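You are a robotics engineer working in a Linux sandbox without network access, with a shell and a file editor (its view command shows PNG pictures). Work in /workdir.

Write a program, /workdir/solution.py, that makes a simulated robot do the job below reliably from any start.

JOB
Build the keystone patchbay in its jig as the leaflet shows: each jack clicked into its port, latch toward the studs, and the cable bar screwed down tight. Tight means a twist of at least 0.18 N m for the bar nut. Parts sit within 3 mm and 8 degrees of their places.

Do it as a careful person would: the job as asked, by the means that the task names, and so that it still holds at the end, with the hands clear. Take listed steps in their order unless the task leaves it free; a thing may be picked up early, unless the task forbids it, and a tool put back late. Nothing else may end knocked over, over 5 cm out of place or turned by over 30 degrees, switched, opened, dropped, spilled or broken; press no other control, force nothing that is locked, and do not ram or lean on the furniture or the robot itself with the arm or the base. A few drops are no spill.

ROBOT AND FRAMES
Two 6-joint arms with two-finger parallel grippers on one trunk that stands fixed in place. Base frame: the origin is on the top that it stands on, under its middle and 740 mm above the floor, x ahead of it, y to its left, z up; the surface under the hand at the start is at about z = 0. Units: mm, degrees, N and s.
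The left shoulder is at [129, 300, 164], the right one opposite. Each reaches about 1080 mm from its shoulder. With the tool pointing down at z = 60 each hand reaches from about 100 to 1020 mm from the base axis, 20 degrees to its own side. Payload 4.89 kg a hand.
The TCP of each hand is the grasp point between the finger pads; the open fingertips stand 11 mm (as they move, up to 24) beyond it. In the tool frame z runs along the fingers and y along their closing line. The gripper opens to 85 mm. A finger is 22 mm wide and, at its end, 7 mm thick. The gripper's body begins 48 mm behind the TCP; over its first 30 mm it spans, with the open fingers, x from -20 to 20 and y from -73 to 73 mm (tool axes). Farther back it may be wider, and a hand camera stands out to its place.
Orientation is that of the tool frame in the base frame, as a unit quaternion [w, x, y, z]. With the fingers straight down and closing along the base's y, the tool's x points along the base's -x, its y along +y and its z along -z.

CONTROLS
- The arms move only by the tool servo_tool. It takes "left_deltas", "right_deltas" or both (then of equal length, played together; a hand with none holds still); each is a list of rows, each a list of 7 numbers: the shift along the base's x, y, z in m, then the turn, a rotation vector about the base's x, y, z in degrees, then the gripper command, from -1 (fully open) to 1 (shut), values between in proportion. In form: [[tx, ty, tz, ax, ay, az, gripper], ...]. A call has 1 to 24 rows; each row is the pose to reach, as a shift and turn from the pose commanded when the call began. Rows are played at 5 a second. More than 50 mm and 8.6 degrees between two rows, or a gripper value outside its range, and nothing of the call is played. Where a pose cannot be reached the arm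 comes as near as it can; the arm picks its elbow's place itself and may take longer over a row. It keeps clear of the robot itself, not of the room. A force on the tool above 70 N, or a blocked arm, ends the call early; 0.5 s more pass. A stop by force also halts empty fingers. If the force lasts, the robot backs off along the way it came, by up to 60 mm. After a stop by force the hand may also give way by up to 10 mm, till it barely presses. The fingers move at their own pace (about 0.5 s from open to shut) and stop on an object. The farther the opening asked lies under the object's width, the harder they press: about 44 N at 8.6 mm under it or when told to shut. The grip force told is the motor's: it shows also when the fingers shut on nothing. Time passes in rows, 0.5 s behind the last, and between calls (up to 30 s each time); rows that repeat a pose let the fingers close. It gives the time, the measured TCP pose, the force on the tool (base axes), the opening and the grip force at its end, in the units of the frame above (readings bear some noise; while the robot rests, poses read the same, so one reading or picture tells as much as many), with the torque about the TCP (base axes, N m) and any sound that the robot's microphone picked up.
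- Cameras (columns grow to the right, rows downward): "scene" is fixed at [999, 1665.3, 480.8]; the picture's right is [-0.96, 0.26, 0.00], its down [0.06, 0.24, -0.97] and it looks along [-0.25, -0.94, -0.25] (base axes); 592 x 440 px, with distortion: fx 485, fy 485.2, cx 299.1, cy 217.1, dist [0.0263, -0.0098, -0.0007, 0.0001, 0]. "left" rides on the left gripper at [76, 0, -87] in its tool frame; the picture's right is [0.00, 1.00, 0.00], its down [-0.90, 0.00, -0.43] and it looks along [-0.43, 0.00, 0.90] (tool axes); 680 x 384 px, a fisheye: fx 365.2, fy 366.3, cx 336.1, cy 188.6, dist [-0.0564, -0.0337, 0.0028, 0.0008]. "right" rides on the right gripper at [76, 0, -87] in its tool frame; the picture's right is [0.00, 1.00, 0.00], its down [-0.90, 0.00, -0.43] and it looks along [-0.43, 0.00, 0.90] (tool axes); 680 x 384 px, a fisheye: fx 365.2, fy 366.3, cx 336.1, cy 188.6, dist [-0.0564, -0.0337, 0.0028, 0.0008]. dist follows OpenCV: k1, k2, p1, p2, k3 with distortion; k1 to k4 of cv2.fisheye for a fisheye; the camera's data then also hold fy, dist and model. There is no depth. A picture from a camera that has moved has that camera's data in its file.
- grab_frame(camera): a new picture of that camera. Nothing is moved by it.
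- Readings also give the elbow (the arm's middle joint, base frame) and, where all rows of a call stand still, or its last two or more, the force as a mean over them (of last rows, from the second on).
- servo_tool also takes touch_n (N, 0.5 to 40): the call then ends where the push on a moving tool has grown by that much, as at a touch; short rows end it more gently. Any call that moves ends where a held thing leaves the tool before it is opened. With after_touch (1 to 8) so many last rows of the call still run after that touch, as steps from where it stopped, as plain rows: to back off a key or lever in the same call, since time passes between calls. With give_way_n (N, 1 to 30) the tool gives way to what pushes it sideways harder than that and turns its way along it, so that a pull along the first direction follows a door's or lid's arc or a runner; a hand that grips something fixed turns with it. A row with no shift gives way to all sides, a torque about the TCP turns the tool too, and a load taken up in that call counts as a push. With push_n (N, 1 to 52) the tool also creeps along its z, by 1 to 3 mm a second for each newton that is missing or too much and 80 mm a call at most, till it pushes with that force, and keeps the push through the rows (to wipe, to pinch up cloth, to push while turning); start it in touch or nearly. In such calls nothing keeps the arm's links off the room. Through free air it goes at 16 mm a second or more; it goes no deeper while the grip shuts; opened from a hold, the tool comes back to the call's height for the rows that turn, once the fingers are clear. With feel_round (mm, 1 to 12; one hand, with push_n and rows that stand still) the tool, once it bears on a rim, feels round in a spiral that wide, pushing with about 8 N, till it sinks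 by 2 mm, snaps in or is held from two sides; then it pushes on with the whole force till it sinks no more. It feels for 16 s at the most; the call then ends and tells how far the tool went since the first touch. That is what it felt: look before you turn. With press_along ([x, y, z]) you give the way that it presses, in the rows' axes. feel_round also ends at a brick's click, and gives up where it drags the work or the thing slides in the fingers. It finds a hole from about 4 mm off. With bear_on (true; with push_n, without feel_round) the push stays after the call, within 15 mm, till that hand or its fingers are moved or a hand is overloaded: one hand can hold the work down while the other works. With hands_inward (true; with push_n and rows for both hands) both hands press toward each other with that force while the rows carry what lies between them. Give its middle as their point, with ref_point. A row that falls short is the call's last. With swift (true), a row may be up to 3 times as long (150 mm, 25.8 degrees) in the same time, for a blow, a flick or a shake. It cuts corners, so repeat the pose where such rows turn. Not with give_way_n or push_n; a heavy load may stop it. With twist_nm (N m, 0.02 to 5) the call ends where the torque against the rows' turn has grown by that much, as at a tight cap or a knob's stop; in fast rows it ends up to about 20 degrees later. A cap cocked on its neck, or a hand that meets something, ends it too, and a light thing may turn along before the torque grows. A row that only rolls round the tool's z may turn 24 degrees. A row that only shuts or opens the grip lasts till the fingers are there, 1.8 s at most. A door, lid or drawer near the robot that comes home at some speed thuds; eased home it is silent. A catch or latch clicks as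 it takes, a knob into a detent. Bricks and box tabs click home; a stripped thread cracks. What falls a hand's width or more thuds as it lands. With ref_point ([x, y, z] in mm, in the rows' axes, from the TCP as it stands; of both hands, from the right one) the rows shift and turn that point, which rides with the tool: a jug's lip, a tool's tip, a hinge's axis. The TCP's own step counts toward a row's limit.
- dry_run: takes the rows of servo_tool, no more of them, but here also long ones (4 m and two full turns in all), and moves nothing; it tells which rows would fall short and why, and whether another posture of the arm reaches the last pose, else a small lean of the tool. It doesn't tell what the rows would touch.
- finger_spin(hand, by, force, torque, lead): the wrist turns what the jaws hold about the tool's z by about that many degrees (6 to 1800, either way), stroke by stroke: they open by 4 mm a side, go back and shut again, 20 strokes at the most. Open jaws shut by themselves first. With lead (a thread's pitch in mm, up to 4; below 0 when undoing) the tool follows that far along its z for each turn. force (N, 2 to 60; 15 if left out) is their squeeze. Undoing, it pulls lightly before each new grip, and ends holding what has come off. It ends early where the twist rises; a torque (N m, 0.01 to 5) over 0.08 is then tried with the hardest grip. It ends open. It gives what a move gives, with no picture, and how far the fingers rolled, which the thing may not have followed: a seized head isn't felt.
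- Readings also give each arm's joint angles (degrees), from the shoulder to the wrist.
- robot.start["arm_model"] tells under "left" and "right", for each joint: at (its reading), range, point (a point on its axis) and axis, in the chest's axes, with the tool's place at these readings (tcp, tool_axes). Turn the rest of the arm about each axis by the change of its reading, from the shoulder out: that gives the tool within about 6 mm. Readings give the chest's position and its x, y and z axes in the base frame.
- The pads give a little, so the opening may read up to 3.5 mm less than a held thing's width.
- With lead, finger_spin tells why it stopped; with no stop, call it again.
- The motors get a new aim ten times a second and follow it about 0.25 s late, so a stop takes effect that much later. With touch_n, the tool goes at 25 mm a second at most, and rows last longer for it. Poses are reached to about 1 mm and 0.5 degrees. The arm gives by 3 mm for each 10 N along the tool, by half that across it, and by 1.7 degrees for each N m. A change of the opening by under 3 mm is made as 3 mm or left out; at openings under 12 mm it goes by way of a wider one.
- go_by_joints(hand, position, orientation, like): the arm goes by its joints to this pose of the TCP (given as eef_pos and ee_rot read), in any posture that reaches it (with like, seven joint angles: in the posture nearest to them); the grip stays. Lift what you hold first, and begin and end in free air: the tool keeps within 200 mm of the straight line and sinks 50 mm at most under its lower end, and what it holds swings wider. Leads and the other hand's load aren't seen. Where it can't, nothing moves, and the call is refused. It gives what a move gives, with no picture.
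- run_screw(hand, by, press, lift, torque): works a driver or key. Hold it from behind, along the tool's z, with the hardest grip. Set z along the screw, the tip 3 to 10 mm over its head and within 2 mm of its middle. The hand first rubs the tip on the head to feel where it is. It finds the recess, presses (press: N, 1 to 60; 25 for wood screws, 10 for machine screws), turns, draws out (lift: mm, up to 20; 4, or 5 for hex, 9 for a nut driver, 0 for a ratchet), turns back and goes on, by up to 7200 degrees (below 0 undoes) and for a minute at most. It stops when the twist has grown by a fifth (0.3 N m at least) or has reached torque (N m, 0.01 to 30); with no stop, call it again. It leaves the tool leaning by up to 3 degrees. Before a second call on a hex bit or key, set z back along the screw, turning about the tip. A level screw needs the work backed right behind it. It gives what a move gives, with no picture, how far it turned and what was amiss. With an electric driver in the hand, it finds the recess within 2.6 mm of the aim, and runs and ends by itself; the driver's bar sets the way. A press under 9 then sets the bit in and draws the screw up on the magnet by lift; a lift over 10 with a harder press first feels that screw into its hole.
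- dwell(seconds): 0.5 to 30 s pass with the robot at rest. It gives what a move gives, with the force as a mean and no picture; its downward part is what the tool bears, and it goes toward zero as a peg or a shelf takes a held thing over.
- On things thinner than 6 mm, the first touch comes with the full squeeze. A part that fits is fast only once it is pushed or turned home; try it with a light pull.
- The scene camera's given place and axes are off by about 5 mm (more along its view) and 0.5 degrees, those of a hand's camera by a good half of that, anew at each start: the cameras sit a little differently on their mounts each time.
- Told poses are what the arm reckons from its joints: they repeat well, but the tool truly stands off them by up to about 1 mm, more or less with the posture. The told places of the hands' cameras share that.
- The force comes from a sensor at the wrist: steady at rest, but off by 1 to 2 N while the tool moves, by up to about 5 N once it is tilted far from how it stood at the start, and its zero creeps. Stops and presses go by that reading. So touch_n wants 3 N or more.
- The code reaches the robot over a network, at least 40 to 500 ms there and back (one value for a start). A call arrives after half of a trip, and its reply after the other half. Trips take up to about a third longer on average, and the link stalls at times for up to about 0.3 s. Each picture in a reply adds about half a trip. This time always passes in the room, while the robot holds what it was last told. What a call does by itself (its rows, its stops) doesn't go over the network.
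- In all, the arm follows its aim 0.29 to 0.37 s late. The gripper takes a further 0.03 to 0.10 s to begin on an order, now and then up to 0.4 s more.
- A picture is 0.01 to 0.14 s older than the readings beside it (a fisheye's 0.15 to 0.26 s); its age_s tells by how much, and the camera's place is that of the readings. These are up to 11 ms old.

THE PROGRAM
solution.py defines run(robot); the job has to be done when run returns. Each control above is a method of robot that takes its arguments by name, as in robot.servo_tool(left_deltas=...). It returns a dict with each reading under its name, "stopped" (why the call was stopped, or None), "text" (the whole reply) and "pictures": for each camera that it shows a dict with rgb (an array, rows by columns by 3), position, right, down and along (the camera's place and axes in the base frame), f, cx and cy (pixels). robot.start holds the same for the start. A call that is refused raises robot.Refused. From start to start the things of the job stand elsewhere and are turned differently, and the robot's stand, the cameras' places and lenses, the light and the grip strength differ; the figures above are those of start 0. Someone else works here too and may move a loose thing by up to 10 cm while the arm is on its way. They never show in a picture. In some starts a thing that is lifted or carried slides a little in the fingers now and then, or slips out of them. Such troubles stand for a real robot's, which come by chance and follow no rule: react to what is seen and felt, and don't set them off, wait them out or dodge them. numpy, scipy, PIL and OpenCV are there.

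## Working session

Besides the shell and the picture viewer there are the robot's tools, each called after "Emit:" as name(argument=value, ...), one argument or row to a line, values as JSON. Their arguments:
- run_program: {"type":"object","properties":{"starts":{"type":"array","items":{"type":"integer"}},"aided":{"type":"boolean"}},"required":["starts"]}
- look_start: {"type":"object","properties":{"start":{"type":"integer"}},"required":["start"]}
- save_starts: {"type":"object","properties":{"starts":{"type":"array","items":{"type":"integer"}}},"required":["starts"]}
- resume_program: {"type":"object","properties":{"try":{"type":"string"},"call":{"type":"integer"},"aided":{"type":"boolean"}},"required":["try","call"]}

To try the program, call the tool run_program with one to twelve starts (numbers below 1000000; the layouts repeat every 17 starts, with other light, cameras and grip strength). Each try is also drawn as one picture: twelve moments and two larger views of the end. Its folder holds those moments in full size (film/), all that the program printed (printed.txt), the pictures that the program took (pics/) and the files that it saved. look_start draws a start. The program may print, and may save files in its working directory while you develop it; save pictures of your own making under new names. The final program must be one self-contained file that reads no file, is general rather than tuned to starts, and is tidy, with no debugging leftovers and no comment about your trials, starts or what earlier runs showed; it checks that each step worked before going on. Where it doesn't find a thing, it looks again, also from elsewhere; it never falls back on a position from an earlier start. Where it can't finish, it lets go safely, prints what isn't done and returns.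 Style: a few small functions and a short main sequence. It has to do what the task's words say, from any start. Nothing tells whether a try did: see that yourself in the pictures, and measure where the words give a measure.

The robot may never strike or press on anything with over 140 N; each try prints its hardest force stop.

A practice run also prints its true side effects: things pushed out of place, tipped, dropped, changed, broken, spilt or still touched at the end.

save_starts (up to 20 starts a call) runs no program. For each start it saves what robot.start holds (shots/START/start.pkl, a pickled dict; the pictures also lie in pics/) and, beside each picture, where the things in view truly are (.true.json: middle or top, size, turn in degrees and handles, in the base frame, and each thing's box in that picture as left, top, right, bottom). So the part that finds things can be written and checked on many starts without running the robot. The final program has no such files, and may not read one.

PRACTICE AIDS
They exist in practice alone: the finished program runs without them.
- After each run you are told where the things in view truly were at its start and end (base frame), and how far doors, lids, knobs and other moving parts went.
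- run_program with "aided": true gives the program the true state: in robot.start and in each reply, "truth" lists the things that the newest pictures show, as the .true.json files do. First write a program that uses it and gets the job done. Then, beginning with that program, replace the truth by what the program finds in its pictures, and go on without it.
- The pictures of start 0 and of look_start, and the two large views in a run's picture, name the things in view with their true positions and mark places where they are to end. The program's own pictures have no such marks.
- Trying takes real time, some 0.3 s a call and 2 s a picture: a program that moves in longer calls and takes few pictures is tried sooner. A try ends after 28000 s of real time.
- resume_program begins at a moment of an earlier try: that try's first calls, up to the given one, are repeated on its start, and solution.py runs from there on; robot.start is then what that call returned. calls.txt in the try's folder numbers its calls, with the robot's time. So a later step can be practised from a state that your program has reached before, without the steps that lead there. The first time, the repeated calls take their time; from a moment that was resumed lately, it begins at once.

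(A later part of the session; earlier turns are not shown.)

```bash
cd /workdir; cat src/g_parts.py
```

```text
# ---------------------------------------------------------------- finding the parts

# Hue, its tolerance and the least saturation of each colour, in a picture balanced by the board's wood.
HUES = {"blue": (124, 35, 0.28), "green": (-127, 25, 0.35), "red": (-3, 17, 0.45),
        "orange": (-39, 14, 0.58), "yellow": (-79, 11, 0.58)}
KINDS = dict.fromkeys(["blue", "green", "red", "orange", "white"], JACK) | {"yellow": NUT, "steel": SPACER}
TABLE_TO_WOOD = np.array([0.88, 1.06, 1.42])
COLOUR_WEIGHT, LEANING_GAIN, LEAST_SHARE, MOST_LEFT = 4.0, 300.0, 0.35, 0.7
LOOKALIKES = [box(*np.ravel(corners, "F")) for corners in [((-124, -27, BOARD_TOP), (-100, -9, PANEL_TOP)), *RESTS]]


class Part:
    """A part of the kit: roughly placed until it has been examined, loose until it has been fitted."""

    def __init__(self, kind, colour, pose, score=0.0):
        self.kind, self.colour, self.pose, self.score = kind, colour, pose, score
        self.examined = self.flat = self.fitted = False

    def __str__(self):
        return f"{self.colour} {self.kind.name}"

    def box(self):
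        half = self.kind.half
        if not self.examined:
            half = half + (4, 4, 0) if self.kind is not JACK else np.array([20, 20, half[2]])
        return self.pose, (-half, half)

    def distance(self, other):
        """How far the middle of another part is from this one's box."""
        return Room([self.box()]).clearance(np.array([[*other.pose[:3, 3], 0]]))


def above(values, level, softness):
    return np.clip((values - level) / softness + 0.5, 0, 1).astype(np.float32)


def ground_level(cell, points):
    """The height of the panel, the board or the table under some points."""
    x, y, _ = np.moveaxis(carry(inverse(cell.panel), points), -1, 0)
    return np.max([top * ((x0 < x) & (x < x1) & (y0 < y) & (y < y1))
                   for (x0, y0, _), (x1, y1, top) in (BOARD, FIXTURES[0])], axis=0)


def within_bounds(cell, points):
    """Which points are places for a part: short of the leads' plugs, the leaflet and the robot's feet."""
    x, y, _ = np.moveaxis(carry(inverse(cell.panel), points), -1, 0)
    feet = [np.linalg.norm((points - foot)[..., :2], axis=-1) for foot in [0] + [arm.shoulder for arm in cell.arms]]
    return (x > -520) & ((y < 255) | (np.abs(x) > 265)) & (np.min(feet, axis=0) > 75)


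def evidence(cell, shot, points, known):
    """How much each of a level grid of points shows of each colour, and which are seen beside some known parts."""
    def tones(rgb):
        red, green, blue = np.moveaxis(np.log((rgb + 8.0) / (shot.arm.wood + 8)), -1, 0)
        return (red + green + blue) / 3, (red - green + 0.2) + 1j * (blue - green - 0.32)

    rgb, seen = shot.top_view(points)
    light, tone = tones(rgb)
    ground = np.where((seen & (light > -0.65))[..., None], rgb, np.minimum(shot.arm.wood * TABLE_TO_WOOD, 255))
    window = 2 * int(32 / np.linalg.norm(points[0, 1, :2] - points[0, 0, :2])) + 1
    ground_light, ground_tone = tones(cv2.medianBlur(ground.astype(np.uint8), window))
    maps = {colour: above(np.abs(tone), least, 0.1)
            * above(tolerance, np.abs(np.angle(tone * np.exp(-1j * np.radians(hue)), deg=True)), 6)
            for colour, (hue, tolerance, least) in HUES.items()}
    eye = shot.pose[:3, 3]
    behind = eye + (points - eye) * (eye[2] - BOARD_TOP) / (eye[2] - points[..., 2:])
    on_board = ndimage.binary_erosion(ground_level(cell, behind) > 0, iterations=3, border_value=1)
    on_wood, contrast = above(np.abs(ground_tone), 0.25, 0.1), light - ground_light
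    maps["pale"] = above(0.22, np.abs(tone), 0.1) * above(np.where(on_board, light, contrast), -0.45, 0.2)
    maps["white"] = maps["pale"] * above(contrast, 0.13 - 0.3 * on_wood, 0.1)
    maps["grey"] = np.where(on_board, maps["pale"], maps["white"])
    maps["dark"], maps["light"] = above(-contrast, 0.7, 0.3), contrast.astype(np.float32)
    maps["odd"] = above(np.hypot(contrast, 1.5 * np.abs(tone - ground_tone)), 0.2, 0.2)
    for shape, pose in [(LOOKALIKES, cell.panel)] + [(part.kind.shape, part.pose) for part in known]:
        hit = cast(eye, unit(points - eye).reshape(-1, 3), shape, pose)[0].reshape(seen.shape) < np.inf
        seen &= ~ndimage.binary_dilation(hit, iterations=2)
    return maps, seen


def disc_mean(values, outer, inner=0.0):
    distance = np.hypot(*np.mgrid[-9:10, -9:10]) * 1.5
    weights = above(outer, distance, 1.5) * above(distance, inner - 1, 1.5)
    return cv2.filter2D(values, -1, weights / weights.sum())


def likeness(cell, shots, places):
    """For each colour: how much it looks as if such a part were at each place, and how well that is seen."""
    sums, weights = collections.defaultdict(float), collections.defaultdict(float)
    for shot, height in itertools.product(shots, (12, 34)):
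        points, eye = places + height * Z, shot.pose[:3, 3]
        maps, seen = evidence(cell, shot, points, [part for part in cell.parts if part.fitted or part.kind is BAR])
        weight = disc_mean(seen.astype(np.float32), 7) ** 4 * (400 / np.linalg.norm(points - eye, axis=-1)) ** 4
        if height == 12:
            scores = {colour: disc_mean(maps[colour], 8) for colour in [*HUES, "white"]}
            scores["yellow"] = np.maximum(scores["yellow"], disc_mean(maps["yellow"], 12, 9))
            scores["grey"] = disc_mean(maps["grey"], 6)
        else:
            bore = disc_mean(maps["light"], 6.5, 5) - disc_mean(maps["light"], 2)
            scores = {"steel": np.clip(bore / 0.6, 0, 1) * disc_mean(maps["pale"], 6.5, 5)}
        for colour, score in scores.items():
            sums[colour], weights[colour] = sums[colour] + weight * score, weights[colour] + weight
    return {colour: sums[colour] / (weights[colour] + 0.15) for colour in sums}, weights


def spot_parts(cell, shots, wanted=None, least=0.55):
    """Put what the shots show in the place of the loose parts known there. Any grey thing may be a wanted pale part."""
    places = carry(cell.panel, plane((-540, 600), (-260, 345), 1.5))
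    places[..., 2] = ground_level(cell, places)
    scores, weights = likeness(cell, shots, places)
    if wanted in ("white", "steel"):
        scores[wanted] = np.maximum(scores[wanted], 0.74 * np.abs(scores["grey"]) ** 0.6)
    if wanted == "steel":
        scores["white"] *= 0
    cell.parts = [part for part in cell.parts if part.fitted or part.kind is BAR
                  or weights[part.colour].flat[np.linalg.norm(places - part.pose[:3, 3], axis=-1).argmin()] < 0.6]
    found, possible = [], within_bounds(cell, places)
    for colour, kind in KINDS.items():
        blobs, count = ndimage.label(scores[colour] * possible > least)
        found += [Part(kind, colour, shift(*places[blob].mean(0) + kind.half[2] * Z), scores[colour][blob].max())
                  for blob in (blobs == number + 1 for number in range(count))]
    for part in sorted(found, key=lambda part: -part.score):
        if all(apart(part.pose, other.pose)[0] > 16 for other in cell.parts):
            cell.parts.append(part)


class Search:
    """The colours that some shots show around a point, to lay the shape of a part over."""

    def __init__(self, cell, part, shots, reach):
        self.kind, size = part.kind, np.linalg.norm(part.kind.half)
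        self.step = max(1, size / 40)
        self.rim = int(reach / self.step) + 1
        half = (int((1.25 * size + 4) / self.step) + self.rim) * self.step
        self.points = plane((-half, half + 0.1), (-half, half + 0.1), self.step) + part.pose[:3, 3]
        self.views = []
        names = part.colour if part.colour in HUES else "grey", "grey" if part.colour == "white" else "pale", "dark", "odd"
        alike = [other for other in cell.parts if (other.fitted or other.kind is BAR) and part.kind is not BAR
                 and (other.colour == part.colour or part.kind is SPACER)]
        for shot in shots:
            maps, seen = evidence(cell, shot, self.points, alike)
            maps = np.stack([(maps[name] - 0.45) * seen for name in names], -1)
            self.views.append((shot.pose[:3, 3], maps.astype(np.float32), seen))

    def match(self, pose):
        """The pose shifted to where its paints fit best, how much speaks for it, and what share of the most."""
        core, patterns, score = self.points[self.rim:-self.rim, self.rim:-self.rim], [], 0.0
        for eye, maps, _ in self.views:
            depth, _, paint = cast(eye, unit(core - eye).reshape(-1, 3), self.kind.shape, pose)
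            if self.kind is SPACER and self.kind.round(pose):
                paint[paint == BODY] = OTHER  # Standing steel mirrors the ground.
            covered = depth.reshape(core.shape[:2]) < np.inf
            pattern = np.eye(4)[paint.reshape(covered.shape)] * covered[..., None] * (1, 1, 2.5, 0.2)
            patterns.append(0.55 * pattern.sum(-1))
            fringe = ndimage.binary_dilation(covered, iterations=4) & ~ndimage.binary_dilation(covered)
            pattern[..., BODY] -= 0.5 * (fringe - fringe.sum() / fringe.size)
            score = score + cv2.matchTemplate(maps, pattern.astype(np.float32), cv2.TM_CCORR)
        _, best, _, (column, row) = cv2.minMaxLoc(score)
        most = sum((pattern * np.maximum(seen[row:row + len(core), column:column + len(core)], 0.25)).sum()
                   for pattern, (_, _, seen) in zip(patterns, self.views))
        return shift((column - self.rim) * self.step, (row - self.rim) * self.step) @ pose, best, best / most


def part_patches(cell, part, pose, shots, scale):
    size = 2 * np.linalg.norm(part.kind.half) + 14
    scene = [([box(*np.ravel(BOARD, "F")), *PANEL], cell.panel)]
    scene += [(other.kind.shape, other.pose) for other in cell.parts if other.examined and other is not part]
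    return [Patch(shot, pose[:3, 3], (size, size), scale * min(1, 130 / size), scene) for shot in shots]


def best_fit(cell, part, shots, search, guesses, give):
    """Refine some guesses of a part's pose as far as they may give; the least cost and the pose with it."""
    def cost(fit):
        return fit[1] - COLOUR_WEIGHT * search.match(fit[0])[1]

    def refined(pose, patches):
        return refine(part.kind.shape, pose, patches, holding(give) + part.kind.sameness(pose))

    patches = part_patches(cell, part, guesses[0], shots, 1)
    rough, _ = min((refined(pose, patches) for pose in guesses), key=cost)
    fine = refined(rough, part_patches(cell, part, rough, shots, 2))
    return cost(fine) / len(shots), fine[0]


def supports(cell, part):
    """The heights of the things that a part may be lying on."""
    reach = part.kind.half.max() + 10
    levels = set(ground_level(cell, part.pose[:3, 3] + plane((-reach, reach + 1), (-reach, reach + 1), reach / 2)).flat)
    levels |= {round(other.pose[2, 3] + other.kind.half[2]) for other in cell.parts if other.fitted
               and other.distance(part) < reach}
    return sorted(levels | {REST_TOP} if part.kind is BAR else levels)


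def flat_guesses(part, search, levels):
    """The likeliest poses of a part that rests on one of these levels, the best first."""
    guesses = []
    for level, rest in itertools.product(levels, part.kind.rests):
        poses = part.kind.resting(rest, np.r_[part.pose[:2, 3], level], 4 if part.kind is BAR else 12)
        matches = [search.match(pose) for pose in poses]
        scores = np.array([score for _, score, _ in matches])
        guesses += itertools.compress(matches, scores == ndimage.maximum_filter1d(scores, 3, mode="wrap"))
    return [pose for pose, _, share in sorted(guesses, key=lambda guess: -guess[1]) if share > 0.2][:8]


def examine(cell, part, shots):
    """Find just how a part lies from close shots of it; whether it is there at all."""
    kind, reach = part.kind, 120 if part.kind is BAR else 18
    for _ in range(3):
        search, levels = Search(cell, part, shots, reach), supports(cell, part)
        guesses = flat_guesses(part, search, levels)
        if not guesses:
            return False
        if np.abs(guesses[0] - part.pose)[:2, 3].max() < reach / 2:
            break
        part.pose = guesses[0]
    flat_cost, flat = best_fit(cell, part, shots, search, guesses, ON_THE_FLAT)
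    matches = [search.match(kind.lowered(frame(tilted[:3, :3], part.pose[:3, 3]), level))
               for pose in guesses[:2 if kind is BAR else 8] for tilted in kind.tilted(pose) for level in levels]
    guesses = [flat] + [pose for pose, _, _ in sorted(matches, key=lambda guess: -guess[1])[:7]]
    free_cost, free = best_fit(cell, part, shots, search, guesses, (5, 5, 3, 8, 8, 8))
    pose = flat if free_cost > flat_cost - LEANING_GAIN else free
    patches = part_patches(cell, part, pose, shots, 2)
    with_it, without = np.sum([patch.misfits(kind.shape, pose) for patch in patches], axis=0)
    if search.match(pose)[2] < LEAST_SHARE or with_it >= MOST_LEFT * without or not within_bounds(cell, pose[:3, 3]):
        return False
    part.pose, part.flat, part.examined = pose, pose is flat, True
    return True


def inspect(cell, part):
    """Look closely at a part and at its neighbours, and forget those that are not there; whether the part is."""
    near = [other for other in cell.parts if not other.examined and other is not part and part.distance(other) < 50]
    part.examined = False
    with contextlib.suppress(Trouble):
        shots = cell.two_looks(part.pose[:3, 3], 300 if part.kind is BAR else 175)
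        for each in [other for other in near if other.kind is not BAR] + [part]:
            examine(cell, each, shots)
    for other in [*near, part]:
        if not (other.examined or other.kind is BAR):
            cell.parts.remove(other)
    if part.examined:
        cell.parts = [other for other in cell.parts if other is part or other.fitted or part.distance(other) > 0]
    return part.examined


def survey(cell, wanted=None, attempt=0):
    """Look over the board and the table around it for the loose parts, in each attempt from other sides."""
    facing, shots = heading(cell.panel[:, 0]) + 45 * attempt, []
    for x, yaw in ((320, 90), (320, 270), (110, 270), (110, 90), (-110, 90), (-110, 270), (-320, 270), (-320, 90)):
        with contextlib.suppress(Trouble):
            shots.append(cell.look(carry(cell.panel, (x, 60, 16)), 380, yaw=facing + yaw))
    spot_parts(cell, shots, wanted, 0.55 - 0.05 * attempt)


def locate(cell, seat):
    """A loose part for a seat, examined. Looks again, near its last place and then everywhere, if it is not there."""
    def promise(part):
        return 1000 * (min(part.score, 0.75) + np.isinf(part.score)) - apart(part.pose, cell.panel @ seat.pose)[0]

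    parts = []
    for attempt in range(4):
        if attempt == 1 and parts:
            spot_parts(cell, cell.two_looks(parts[0].pose[:3, 3], 380), seat.colour)
        elif attempt:
            survey(cell, seat.colour, attempt)
        parts = [part for part in cell.parts if (part.kind, part.colour, part.fitted) == (seat.kind, seat.colour, False)]
        parts.sort(key=promise, reverse=True)
        for part in parts[:5 if attempt else 1]:
            if part in cell.parts and inspect(cell, part):
                return part
    raise Trouble(f"no {seat.colour} {seat.kind.name} was found")
```

```bash
cd /workdir; cat src/h_plan.py src/i_skills.py src/j_job.py
```

```text
# ---------------------------------------------------------------- choosing holds

HOVER, SLACK, STROKE, OVERTRAVEL = 60, 16, 60, 18
TIGHTEST, EASY = np.array([-10, 1.5]), np.array([18, 8])
STAGE_SPOTS = [(x, y) for y in (72, -66, 190) for x in range(-180, 181, 45)] + [(-172, 15), (172, 15)]
# Number of moves, number of spots tried, and the cost of a plan found before that makes this search needless.
SEARCHES = (1, 0, 0), (2, 6, 60), (2, 99, 95), (3, 5, 110), (3, 12, 170)
Seat = collections.namedtuple("Seat", "name kind colour pose entry fit")
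Move = collections.namedtuple("Move", "part arm grasp opening start end final")


def engaged(cell, seat, pose):
    """Whether a part at this pose has entered a seat. Pulling it out from there could lift the panel."""
    steps = np.array([step_between(cell.panel @ seat.pose @ twin, pose) for twin in seat.kind.twins])
    aside, height, angle = np.hypot(*steps[0, :2]), steps[0, 2], np.linalg.norm(steps[:, 3:], axis=1).min()
    return aside < 5 and -4 < height < seat.entry - 1 and angle < 18


def free_spots(cell, part, goal):
    """Points on the board where a part may be set down, the best first."""
    room, found = cell.room(part, floor=-100), []
    for x, y in STAGE_SPOTS:
        spot = carry(cell.panel, (x, y, BOARD_TOP))
        space = room.clearance(np.array([[*spot + 5 * Z, 0]]))
        if space > 30:
            way = np.linalg.norm(spot - goal[:3, 3]) + np.linalg.norm(spot - part.pose[:3, 3]) / 2
            found.append((way - 5 * min(space, 40), spot))
    return [spot for _, spot in sorted(found, key=lambda choice: choice[0])]


def visits(kind, tool, final):
    """The poses that a hand is told to take for its work at a tool pose; at a seat, the last one makes it press."""
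    poses = [shift(z=HOVER) @ tool, tool]
    if final and kind is NUT:
        poses += [tool @ turn(Z, -STROKE), tool @ turn(Z, STROKE)]
    return poses + [shift(z=-(OVERTRAVEL if kind is JACK else 6)) @ tool] * final


class Planner:
    """Finds the holds (arm, number of a grasp) that bring a part to its seat, with stops on the board if need be.

    For a cramped part it tries more grasps and a narrower opening, and looks for a way to set it down as it lies.
    """

    def __init__(self, cell, part, seat, cramped=False):
        self.cell, self.part, self.seat, self.kind = cell, part, seat, part.kind
        self.choices, self.slack = (self.kind.spare_grasps, 8) if cramped else (self.kind.grasps, SLACK)
        self.room, self.things = cell.room(part, floor=-5), cell.room(part, floor=-100)
        self.ground = Room([(np.eye(4), TABLE), (cell.panel, BOARD)])
        self.idle = {arm: cell.idle_rods(arm) for arm in cell.arms}
        self.places = {"start": part.pose, "seat": cell.panel @ seat.pose}
        rests = [frame(part.pose[:3, :3])] if cramped else self.kind.rests[:self.kind.safe_rests]
        for rank, spot in enumerate(free_spots(cell, part, self.places["seat"])):
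            for number, rest in enumerate(rests):
                self.places |= {(rank, number, yaw): pose for yaw, pose in enumerate(self.kind.resting(rest, spot, 30))}
        self.stages = [place for place in list(self.places)[2:]
                       if self.things.clearance(placed(self.kind.balls(), self.places[place])) > 3]
        for name in ("grasps", "effort", "onward", "stops"):
            setattr(self, name, functools.lru_cache(None)(getattr(self, name)))

    def hand(self, grasp):
        """Balls that cover the hand both before and after it has shut on the part."""
        width = round(self.kind.width(grasp))
        return np.vstack([hand_balls(width), hand_balls(width + self.slack)])

    def grasps(self, place):
        """For each grasp that comes from above at a place and clears the ground: its cost and the twins it suits."""
        if place not in ("start", "seat") and place != (0, place[1], 0):
            return self.grasps((0, place[1], 0))
        found = collections.defaultdict(list)
        for twin, (number, (grasp, cost)) in itertools.product(self.kind.twins, enumerate(self.choices)):
            tool = self.places[place] @ twin @ grasp
            lean, skew = np.degrees([np.arccos(np.clip(-tool[2, 2], -1, 1)), np.arcsin(min(abs(tool[2, 1]), 1))])
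            square = lean < 1 and abs(grasp[1, 1]) > 0.9 and (self.kind is BAR or abs(grasp[0, 3]) < 1)
            if lean > 62 or skew > 35 or place == "seat" and not square:
                continue
            if self.ground.clearance(placed(self.hand(grasp), tool)) > TIGHTEST[1]:
                found[number].append((cost + lean / 15 + skew / 3, twin))
        return found

    def awkwardness(self, arm, tool, hand, final):
        """What it costs that an arm comes near things when it works at a tool pose; infinite if it cannot."""
        solutions = [arm.solve(pose) for pose in visits(self.kind, tool, final)]
        if any(joints is None for joints in solutions) or np.ptp(solutions, axis=0).max() > 150:
            return np.inf
        margins = EASY
        for joints in solutions:
            robot, room = arm.clearances(joints, hand, self.room, self.idle[arm])
            margins = np.minimum(margins, (robot, np.inf if final and joints is solutions[-1] else room))
            if (margins < TIGHTEST).any():
                return np.inf
        failures = [apart(tool, pose) for other, pose in self.cell.shunned if other is arm]
        alike, nearby = sum(max(gap) < 10 for gap in failures), sum(distance < 25 for distance, _ in failures)
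        behind_trunk = max(solutions[0][0] - 75, 0)
        return np.inf if alike > 1 else (EASY - margins) @ (2, 1.5) + 2 * behind_trunk + 60 * alike + 10 * nearby

    def effort(self, hold, place):
        """The cost of a hold at a place, and the part's pose there that suits it best."""
        arm, grasp = hold[0], self.choices[hold[1]][0]
        ways = [(cost, self.places[place] @ twin) for cost, twin in self.grasps(place).get(hold[1], [])]
        ways = [(cost + self.awkwardness(arm, pose @ grasp, self.hand(grasp), place == "seat"), pose)
                for cost, pose in ways]
        return min(ways, key=lambda way: way[0], default=(np.inf, None))

    def onward(self, hold, moves, spots):
        """The cost of getting to the seat in so many moves, the first with this hold, and where that one ends."""
        if moves == 1:
            return self.effort(hold, "seat")[0], "seat"
        best = np.inf, None
        for cost, place, then in self.stops(moves - 1, spots):
            least = cost + 12 * (then[0] is not hold[0]) + min(
                (own for own, _ in self.grasps(place).get(hold[1], [])), default=np.inf)
            if least < best[0] - 2:
                total = cost + 12 * (then[0] is not hold[0]) + self.effort(hold, place)[0]
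                best = (total, place) if total < best[0] else best
        return best

    def stops(self, moves, spots):
        """Cost, place and hold for each way to the seat in so many moves from one of the best spots."""
        ways = [(place, hold) for place in self.stages if place[0] < spots
                for hold in itertools.product(self.cell.arms, self.grasps(place))]
        ways = [(self.onward(hold, moves, spots)[0] + self.effort(hold, place)[0] + place[0] / 2, place, hold)
                for place, hold in ways if self.onward(hold, moves, spots)[0] < np.inf]
        return sorted((way for way in ways if way[0] < np.inf), key=lambda way: way[0])

    def holds(self):
        """The holds that can be taken where the part lies, each after its cost, the best first."""
        holds = [(self.effort(hold, "start")[0] + 6 * self.cell.arms.index(hold[0]), hold)
                 for hold in itertools.product(self.cell.arms, self.grasps("start"))]
        return sorted((way for way in holds if way[0] < np.inf), key=lambda way: way[0])

    def move(self, hold, place):
        grasp, ends = self.choices[hold[1]][0], (self.effort(hold, end)[1] for end in ("start", place))
        return Move(self.part, hold[0], grasp, self.kind.width(grasp) + self.slack, *ends, place == "seat")

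    def toward_seat(self):
        """The first move of the best way to the seat, or None."""
        inside, best = engaged(self.cell, self.seat, self.part.pose), (np.inf, None)
        for moves, spots, enough in SEARCHES[:1] if inside else SEARCHES[0 if self.part.flat else 1:]:
            if best[0] < enough:
                break
            for cost, hold in self.holds():
                rest, place = self.onward(hold, moves, spots)
                if cost + rest + 20 * moves < best[0]:
                    best = cost + rest + 20 * moves, self.move(hold, place)
        return best[1]

    def into_the_open(self):
        """The best move to a free spot that is not where the part lies already, or None."""
        stages = [place for place in self.stages if apart(self.places[place], self.part.pose)[0] > 20][:70]
        ways = [(cost + self.effort(hold, place)[0] + place[0], hold, place)
                for cost, hold in self.holds()[:25] for place in stages]
        cost, hold, place = min(ways, key=lambda way: way[0], default=(np.inf, None, None))
        return self.move(hold, place) if cost < np.inf else None


def next_move(cell, part, seat):
    """A move toward the seat; failing that, one that takes the part, or one that is in its way, to a free spot."""
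    seated = Part(part.kind, part.colour, cell.panel @ seat.pose)
    loose = [other for other in cell.parts if not other.fitted and other is not part and other.kind is not BAR]
    at_seat, beside = ([other for other in loose if place.distance(other) < 45] for place in (seated, part))
    move = Planner(cell, part, seat).toward_seat()
    if move is None:
        for other in at_seat + beside:
            if other in cell.parts:
                inspect(cell, other)
        move = Planner(cell, part, seat).toward_seat()
    for other in at_seat + [part] * (not engaged(cell, seat, part.pose)) + beside:
        if move is None and other in cell.parts:
            move = Planner(cell, other, seat, cramped=True).into_the_open()
    if move is None or move.part not in cell.parts:
        raise Trouble(f"no hand can get hold of the {part}")
    return move


# ---------------------------------------------------------------- handling

PANEL_PLAY = 1.5, 1.5, 1e-3, 1e-3, 1e-3, 0.3
IN_THE_FINGERS = 3, 3, 1e-3, 1e-3, 1e-3, 1
UP_AND_DOWN = 0.1, 0.1, 5, 1e-3, 1e-3, 1e-3
PITCH, MOST_STROKES, TIGHT = 1.0, 26, 0.35


def check_grip(arm):
    if abs(arm.gap + 1 - arm.part.kind.width(arm.grasp)) > 3.5:
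        raise Trouble(f"the {arm.part} is not in the fingers as it should be")


def seen_at(cell, part, pose, shot, give, axes=np.eye(3)):
    """The pose near a given one at which a shot shows a part, as far as it may give along these axes."""
    for scale in (1, 2.4):
        patches = part_patches(cell, part, pose, [shot], scale)
        pose, _ = refine(part.kind.shape, pose, patches, holding(give, axes) + part.kind.sameness(pose))
    return pose


def seen_panel(cell, shot, extra=()):
    """How the panel stands off its usual place, as seen from close by."""
    scene = [(part.kind.shape, part.pose) for part in cell.parts if part.fitted] + list(extra)
    panel, _ = refine(PANEL, cell.panel, panel_patches(cell, shot, 1.6, scene), holding(PANEL_PLAY))
    return panel @ inverse(cell.panel)


def approach(cell, move):
    """Bring the open hand over a part, make sure of the way onward, and take a last look at the part."""
    part, arm = move.part, move.arm
    hover, *then = visits(part.kind, move.start @ move.grasp, False)
    with cell.trying(arm, then[0]):
        cell.go(arm, hover, move.opening, then)
    hover, *then = visits(part.kind, move.end @ move.grasp, move.final)
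    with cell.trying(arm, then[0]):
        cell.way(arm, arm.solve(hover), part.kind.width(move.grasp), then)
    part.pose = seen_at(cell, part, move.start, cell.shoot(arm), ON_THE_FLAT)
    distance, angle = apart(part.pose, move.start)
    if distance > 4 or angle > 8:
        cell.shunned.append((arm, move.start @ move.grasp))
        raise Trouble(f"the {part} is no longer where it was")


def take(cell, move):
    """Grip a part, and see how it sits in the fingers."""
    part, arm, tool = move.part, move.arm, move.part.pose @ move.grasp
    with cell.trying(arm, tool):
        arm.move(shift(z=38) @ tool)
        if arm.lower(tool, touch=6, slow=6, beyond=0) > 2.5:
            raise Trouble(f"the fingers met something on their way to the {part}")
        arm.grip(0)
        arm.part, arm.grasp = part, move.grasp
        cell.parts.remove(part)
        check_grip(arm)
    pose = shift(z=part.pose[2, 3] - arm.held()[2, 3]) @ arm.held()
    if move.final:
        pose = seen_at(cell, part, pose, cell.shoot(arm), IN_THE_FINGERS, arm.pose[:3, :3])
    arm.grasp = inverse(pose) @ arm.pose


def let_go(cell, arm, slack=SLACK):
    """Open the fingers and draw the hand up. What it held is noted as the first thing to look for."""
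    if arm.part:
        part, pose, arm.part = arm.part, arm.held(), None
        part.pose = pose if arm.gap > 5 else part.kind.lowered(pose, ground_level(cell, pose[:3, 3]))
        part.score, part.examined = np.inf, False
        cell.parts.append(part)
    arm.grip(min(max(arm.opening, arm.gap + slack - 2), 85))
    arm.rise(HOVER)


def carry_over(cell, arm, place):
    """Lift the part in the hand and take it to above a place."""
    arm.rise(HOVER)
    cell.go(arm, shift(z=HOVER) @ place @ arm.grasp)


def set_down(cell, arm, place, slack=SLACK):
    carry_over(cell, arm, place)
    with cell.trying(arm, place @ arm.grasp):
        arm.move(shift(z=22) @ place @ arm.grasp)
        arm.lower(place @ arm.grasp, touch=4, beyond=5)
    let_go(cell, arm, slack)


def line_up(cell, arm, seat, place):
    """Carry the part over its seat and line it up by a picture from there; the pose that it is to have."""
    if engaged(cell, seat, arm.held()):
        return shift(z=place[2, 3] - arm.held()[2, 3]) @ arm.held()
    carry_over(cell, arm, place)
    check_grip(arm)
    shot = cell.shoot(arm)
    slide = apart(arm.held(), seen_at(cell, arm.part, arm.held(), shot, IN_THE_FINGERS, arm.pose[:3, :3]))
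    if slide[0] > 1.3 or slide[1] > 3:
        raise Trouble(f"the {arm.part} has slid in the fingers")
    place = seen_panel(cell, shot, [(seat.kind.shape, arm.held())]) @ place
    for rise in (10, 4):
        arm.move(shift(z=seat.entry + rise) @ place @ arm.grasp, pace=20)
    return place


def feel_for_hole(arm, tool, newtons):
    """Feel round under a push; what the robot told. The tool pose is moved to a hole found, else the hand back to it."""
    told = arm.push(newtons, feel_round=3)
    if "it sank" in told or "snap" in told:
        tool[:2, 3] = arm.pose[:2, 3]
    else:
        arm.servo([shift(z=arm.pose[2, 3] - tool[2, 3]) @ tool] * 3)
    return told


def click_in(cell, arm, seat, place):
    """Push a jack into its port until it snaps, harder each time, and feel for the port if it stays on the rim."""
    tool = place @ arm.grasp
    if arm.pose[2, 3] - tool[2, 3] > seat.entry:
        arm.lower(shift(z=seat.entry) @ tool, touch=5, beyond=5)
    for newtons in (22, 38):
        height = arm.lower(shift(z=-OVERTRAVEL) @ tool, touch=newtons, slow=30, beyond=0, pace=2) - OVERTRAVEL
        if "snap" in arm.reply["text"] or height > 3 and "snap" in feel_for_hole(arm, tool, newtons + 12):
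            return
        if not engaged(cell, seat, arm.held()):
            raise Trouble("the jack did not find its port")
    if "snap" not in arm.push(50) and arm.pose[2, 3] - tool[2, 3] > 1.5:
        raise Trouble("the jack did not snap in")


def slide_on(cell, arm, seat, place):
    """Lower a part over its studs, and feel for them if it lands on their tips."""
    tool = place @ arm.grasp
    for _ in range(3):
        if arm.pose[2, 3] - tool[2, 3] > seat.entry - 4:
            arm.lower(shift(z=seat.entry) @ tool, touch=7, beyond=7)
        if arm.pose[2, 3] - tool[2, 3] < seat.entry - 4 and arm.lower(tool, touch=10) < 2.5:
            return
        feel_for_hole(arm, tool, 10)
    raise Trouble(f"the {arm.part} did not go down over the stud")


def screw_down(cell, arm, seat, place):
    """Start a nut on its stud, run it down stroke by stroke and tighten it."""
    def rolled(roll, lift=0.0):
        return nudged(place, np.array([0, 0, height + lift, 0, 0, -roll])) @ arm.grasp

    height, rolls = arm.held()[2, 3] - place[2, 3], np.linspace(-STROKE, STROKE, 7)
    width, started = NUT.width(arm.grasp), engaged(cell, seat, arm.held())
    if not started:
        arm.follow([rolled(roll) for roll in np.linspace(0, -STROKE, 10)])
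        height += arm.lower(rolled(-STROKE, -6), touch=4) - 7.5
    for stroke in range(MOST_STROKES):
        if stroke or started:
            arm.servo([arm.aim] * 2 + [rolled(roll) for roll in rolls[5 if stroke else 2::-1]], width + 10)
            arm.servo([arm.aim] * 2, width - 5)
            check_grip(arm)
        if arm.servo([rolled(roll, -(roll + STROKE) / 360 * PITCH) for roll in rolls[1:]], twist_nm=0.2):
            break
        height -= 2 * STROKE / 360 * PITCH
    check_grip(arm)
    for _ in range(3):
        arm.read(cell.robot.finger_spin(hand=arm.name, by=180, force=20, torque=TIGHT, lead=PITCH))
        arm.aim, arm.opening = arm.pose, arm.gap
        if "rose to the torque" in arm.reply["text"]:
            return
    raise Trouble("the nut did not come tight")


def check_seated(cell, arm, part, place):
    """Look from above whether a part has stayed all the way down in its seat."""
    shot, part.pose = cell.shoot(arm), place
    expected = seen_panel(cell, shot, [(part.kind.shape, place)]) @ place
    patches = part_patches(cell, part, expected, [shot], 2)
    seen, _ = min((refine(part.kind.shape, shift(z=height) @ expected, patches, holding(UP_AND_DOWN))
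                   for height in (0, 3, 6)), key=lambda fit: fit[1])
    share = Search(cell, part, [shot], 2).match(seen)[2]
    print("   seated", step_between(expected, seen), round(share, 2))
    if seen[2, 3] - expected[2, 3] > 3.5 or share < 0.15:
        raise Trouble(f"the {part} is not seen in its seat")


# ---------------------------------------------------------------- the job

def seats():
    """The leaflet's steps in their order. A seat's entry is how far above it the part first engages."""
    for colour, port in (("blue", 1), ("blue", 2), ("orange", 3), ("orange", 7), ("green", 4), ("green", 8),
                         ("red", 6), ("white", 5)):
        pose = shift(*PORTS[port], BOARD_TOP + 0.7) @ shift(*JACK.middle)
        yield Seat(f"the {colour} jack in port {port}", JACK, colour, pose, 8.2, click_in)
    for number, stud in enumerate(STUDS, 1):
        yield Seat(f"the spacer on stud {number}", SPACER, "steel", shift(*stud, 34), STUD_TOP - 17, slide_on)
    yield Seat("the cable bar on the spacers", BAR, "white", shift(0, STUDS[0][1], 53.5), STUD_TOP - 51, slide_on)
    for number, stud in enumerate(STUDS, 1):
        yield Seat(f"the nut on stud {number}", NUT, "yellow", shift(*stud, 63.5), 8, screw_down)


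def fit(cell, move, seat):
    """Fit the part in the hand to its seat. One that was found there has been seen in it already."""
    found_there = engaged(cell, seat, move.start)
    seat.fit(cell, move.arm, seat, line_up(cell, move.arm, seat, move.end))
    let_go(cell, move.arm)
    if not found_there:
        check_seated(cell, move.arm, move.part, move.end)
    move.part.pose, move.part.fitted, move.part.examined = move.end, True, True


def recover(cell, move, seat):
    """After a trouble: put back what the hand has lifted, unless that has entered its seat, and get the hand clear."""
    arm = move.arm
    with contextlib.suppress(Trouble):
        if arm.part and arm.gap > 5 and apart(arm.held(), move.start)[0] > 10 and not engaged(cell, seat, arm.held()):
            return set_down(cell, arm, move.start, move.opening - arm.gap)
    with contextlib.suppress(Trouble):
        if arm.part or arm.pose[2, 3] < 90:
            let_go(cell, arm, move.opening - move.part.kind.width(move.grasp))


def advance(cell, seat):
    """Make one move toward filling a seat; whether it is then filled."""
    move = next_move(cell, locate(cell, seat), seat)
    try:
        approach(cell, move)
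        take(cell, move)
        if move.final:
            fit(cell, move, seat)
        else:
            set_down(cell, move.arm, move.end)
    except Trouble:
        recover(cell, move, seat)
        raise
    return move.final


def install(cell, seat):
    """Fill a seat, with new tries after troubles; whether that worked."""
    troubles = 0
    for _ in range(30):
        try:
            if advance(cell, seat):
                return True
        except Trouble as trouble:
            print(f"Trouble with {seat.name}: {trouble}.")
            troubles += 1
            if troubles > 9:
                break
    return False


def build(cell, to_do):
    while to_do and install(cell, to_do[0]):
        print(f"Done: {to_do.pop(0).name}.")
    cell.park(cell.arms[0])


def run(robot):
    cell, to_do = Cell(robot), list(seats())
    try:
        get_bearings(cell)
        cell.parts.append(Part(BAR, "white", cell.panel @ shift(0, 130, REST_TOP + BAR.half[2])))
        survey(cell)
        build(cell, to_do)
    except Trouble as trouble:
        print(f"Trouble: {trouble}.")
    if to_do:
        print("Not done: " + ", ".join(seat.name for seat in to_do) + ".")
```

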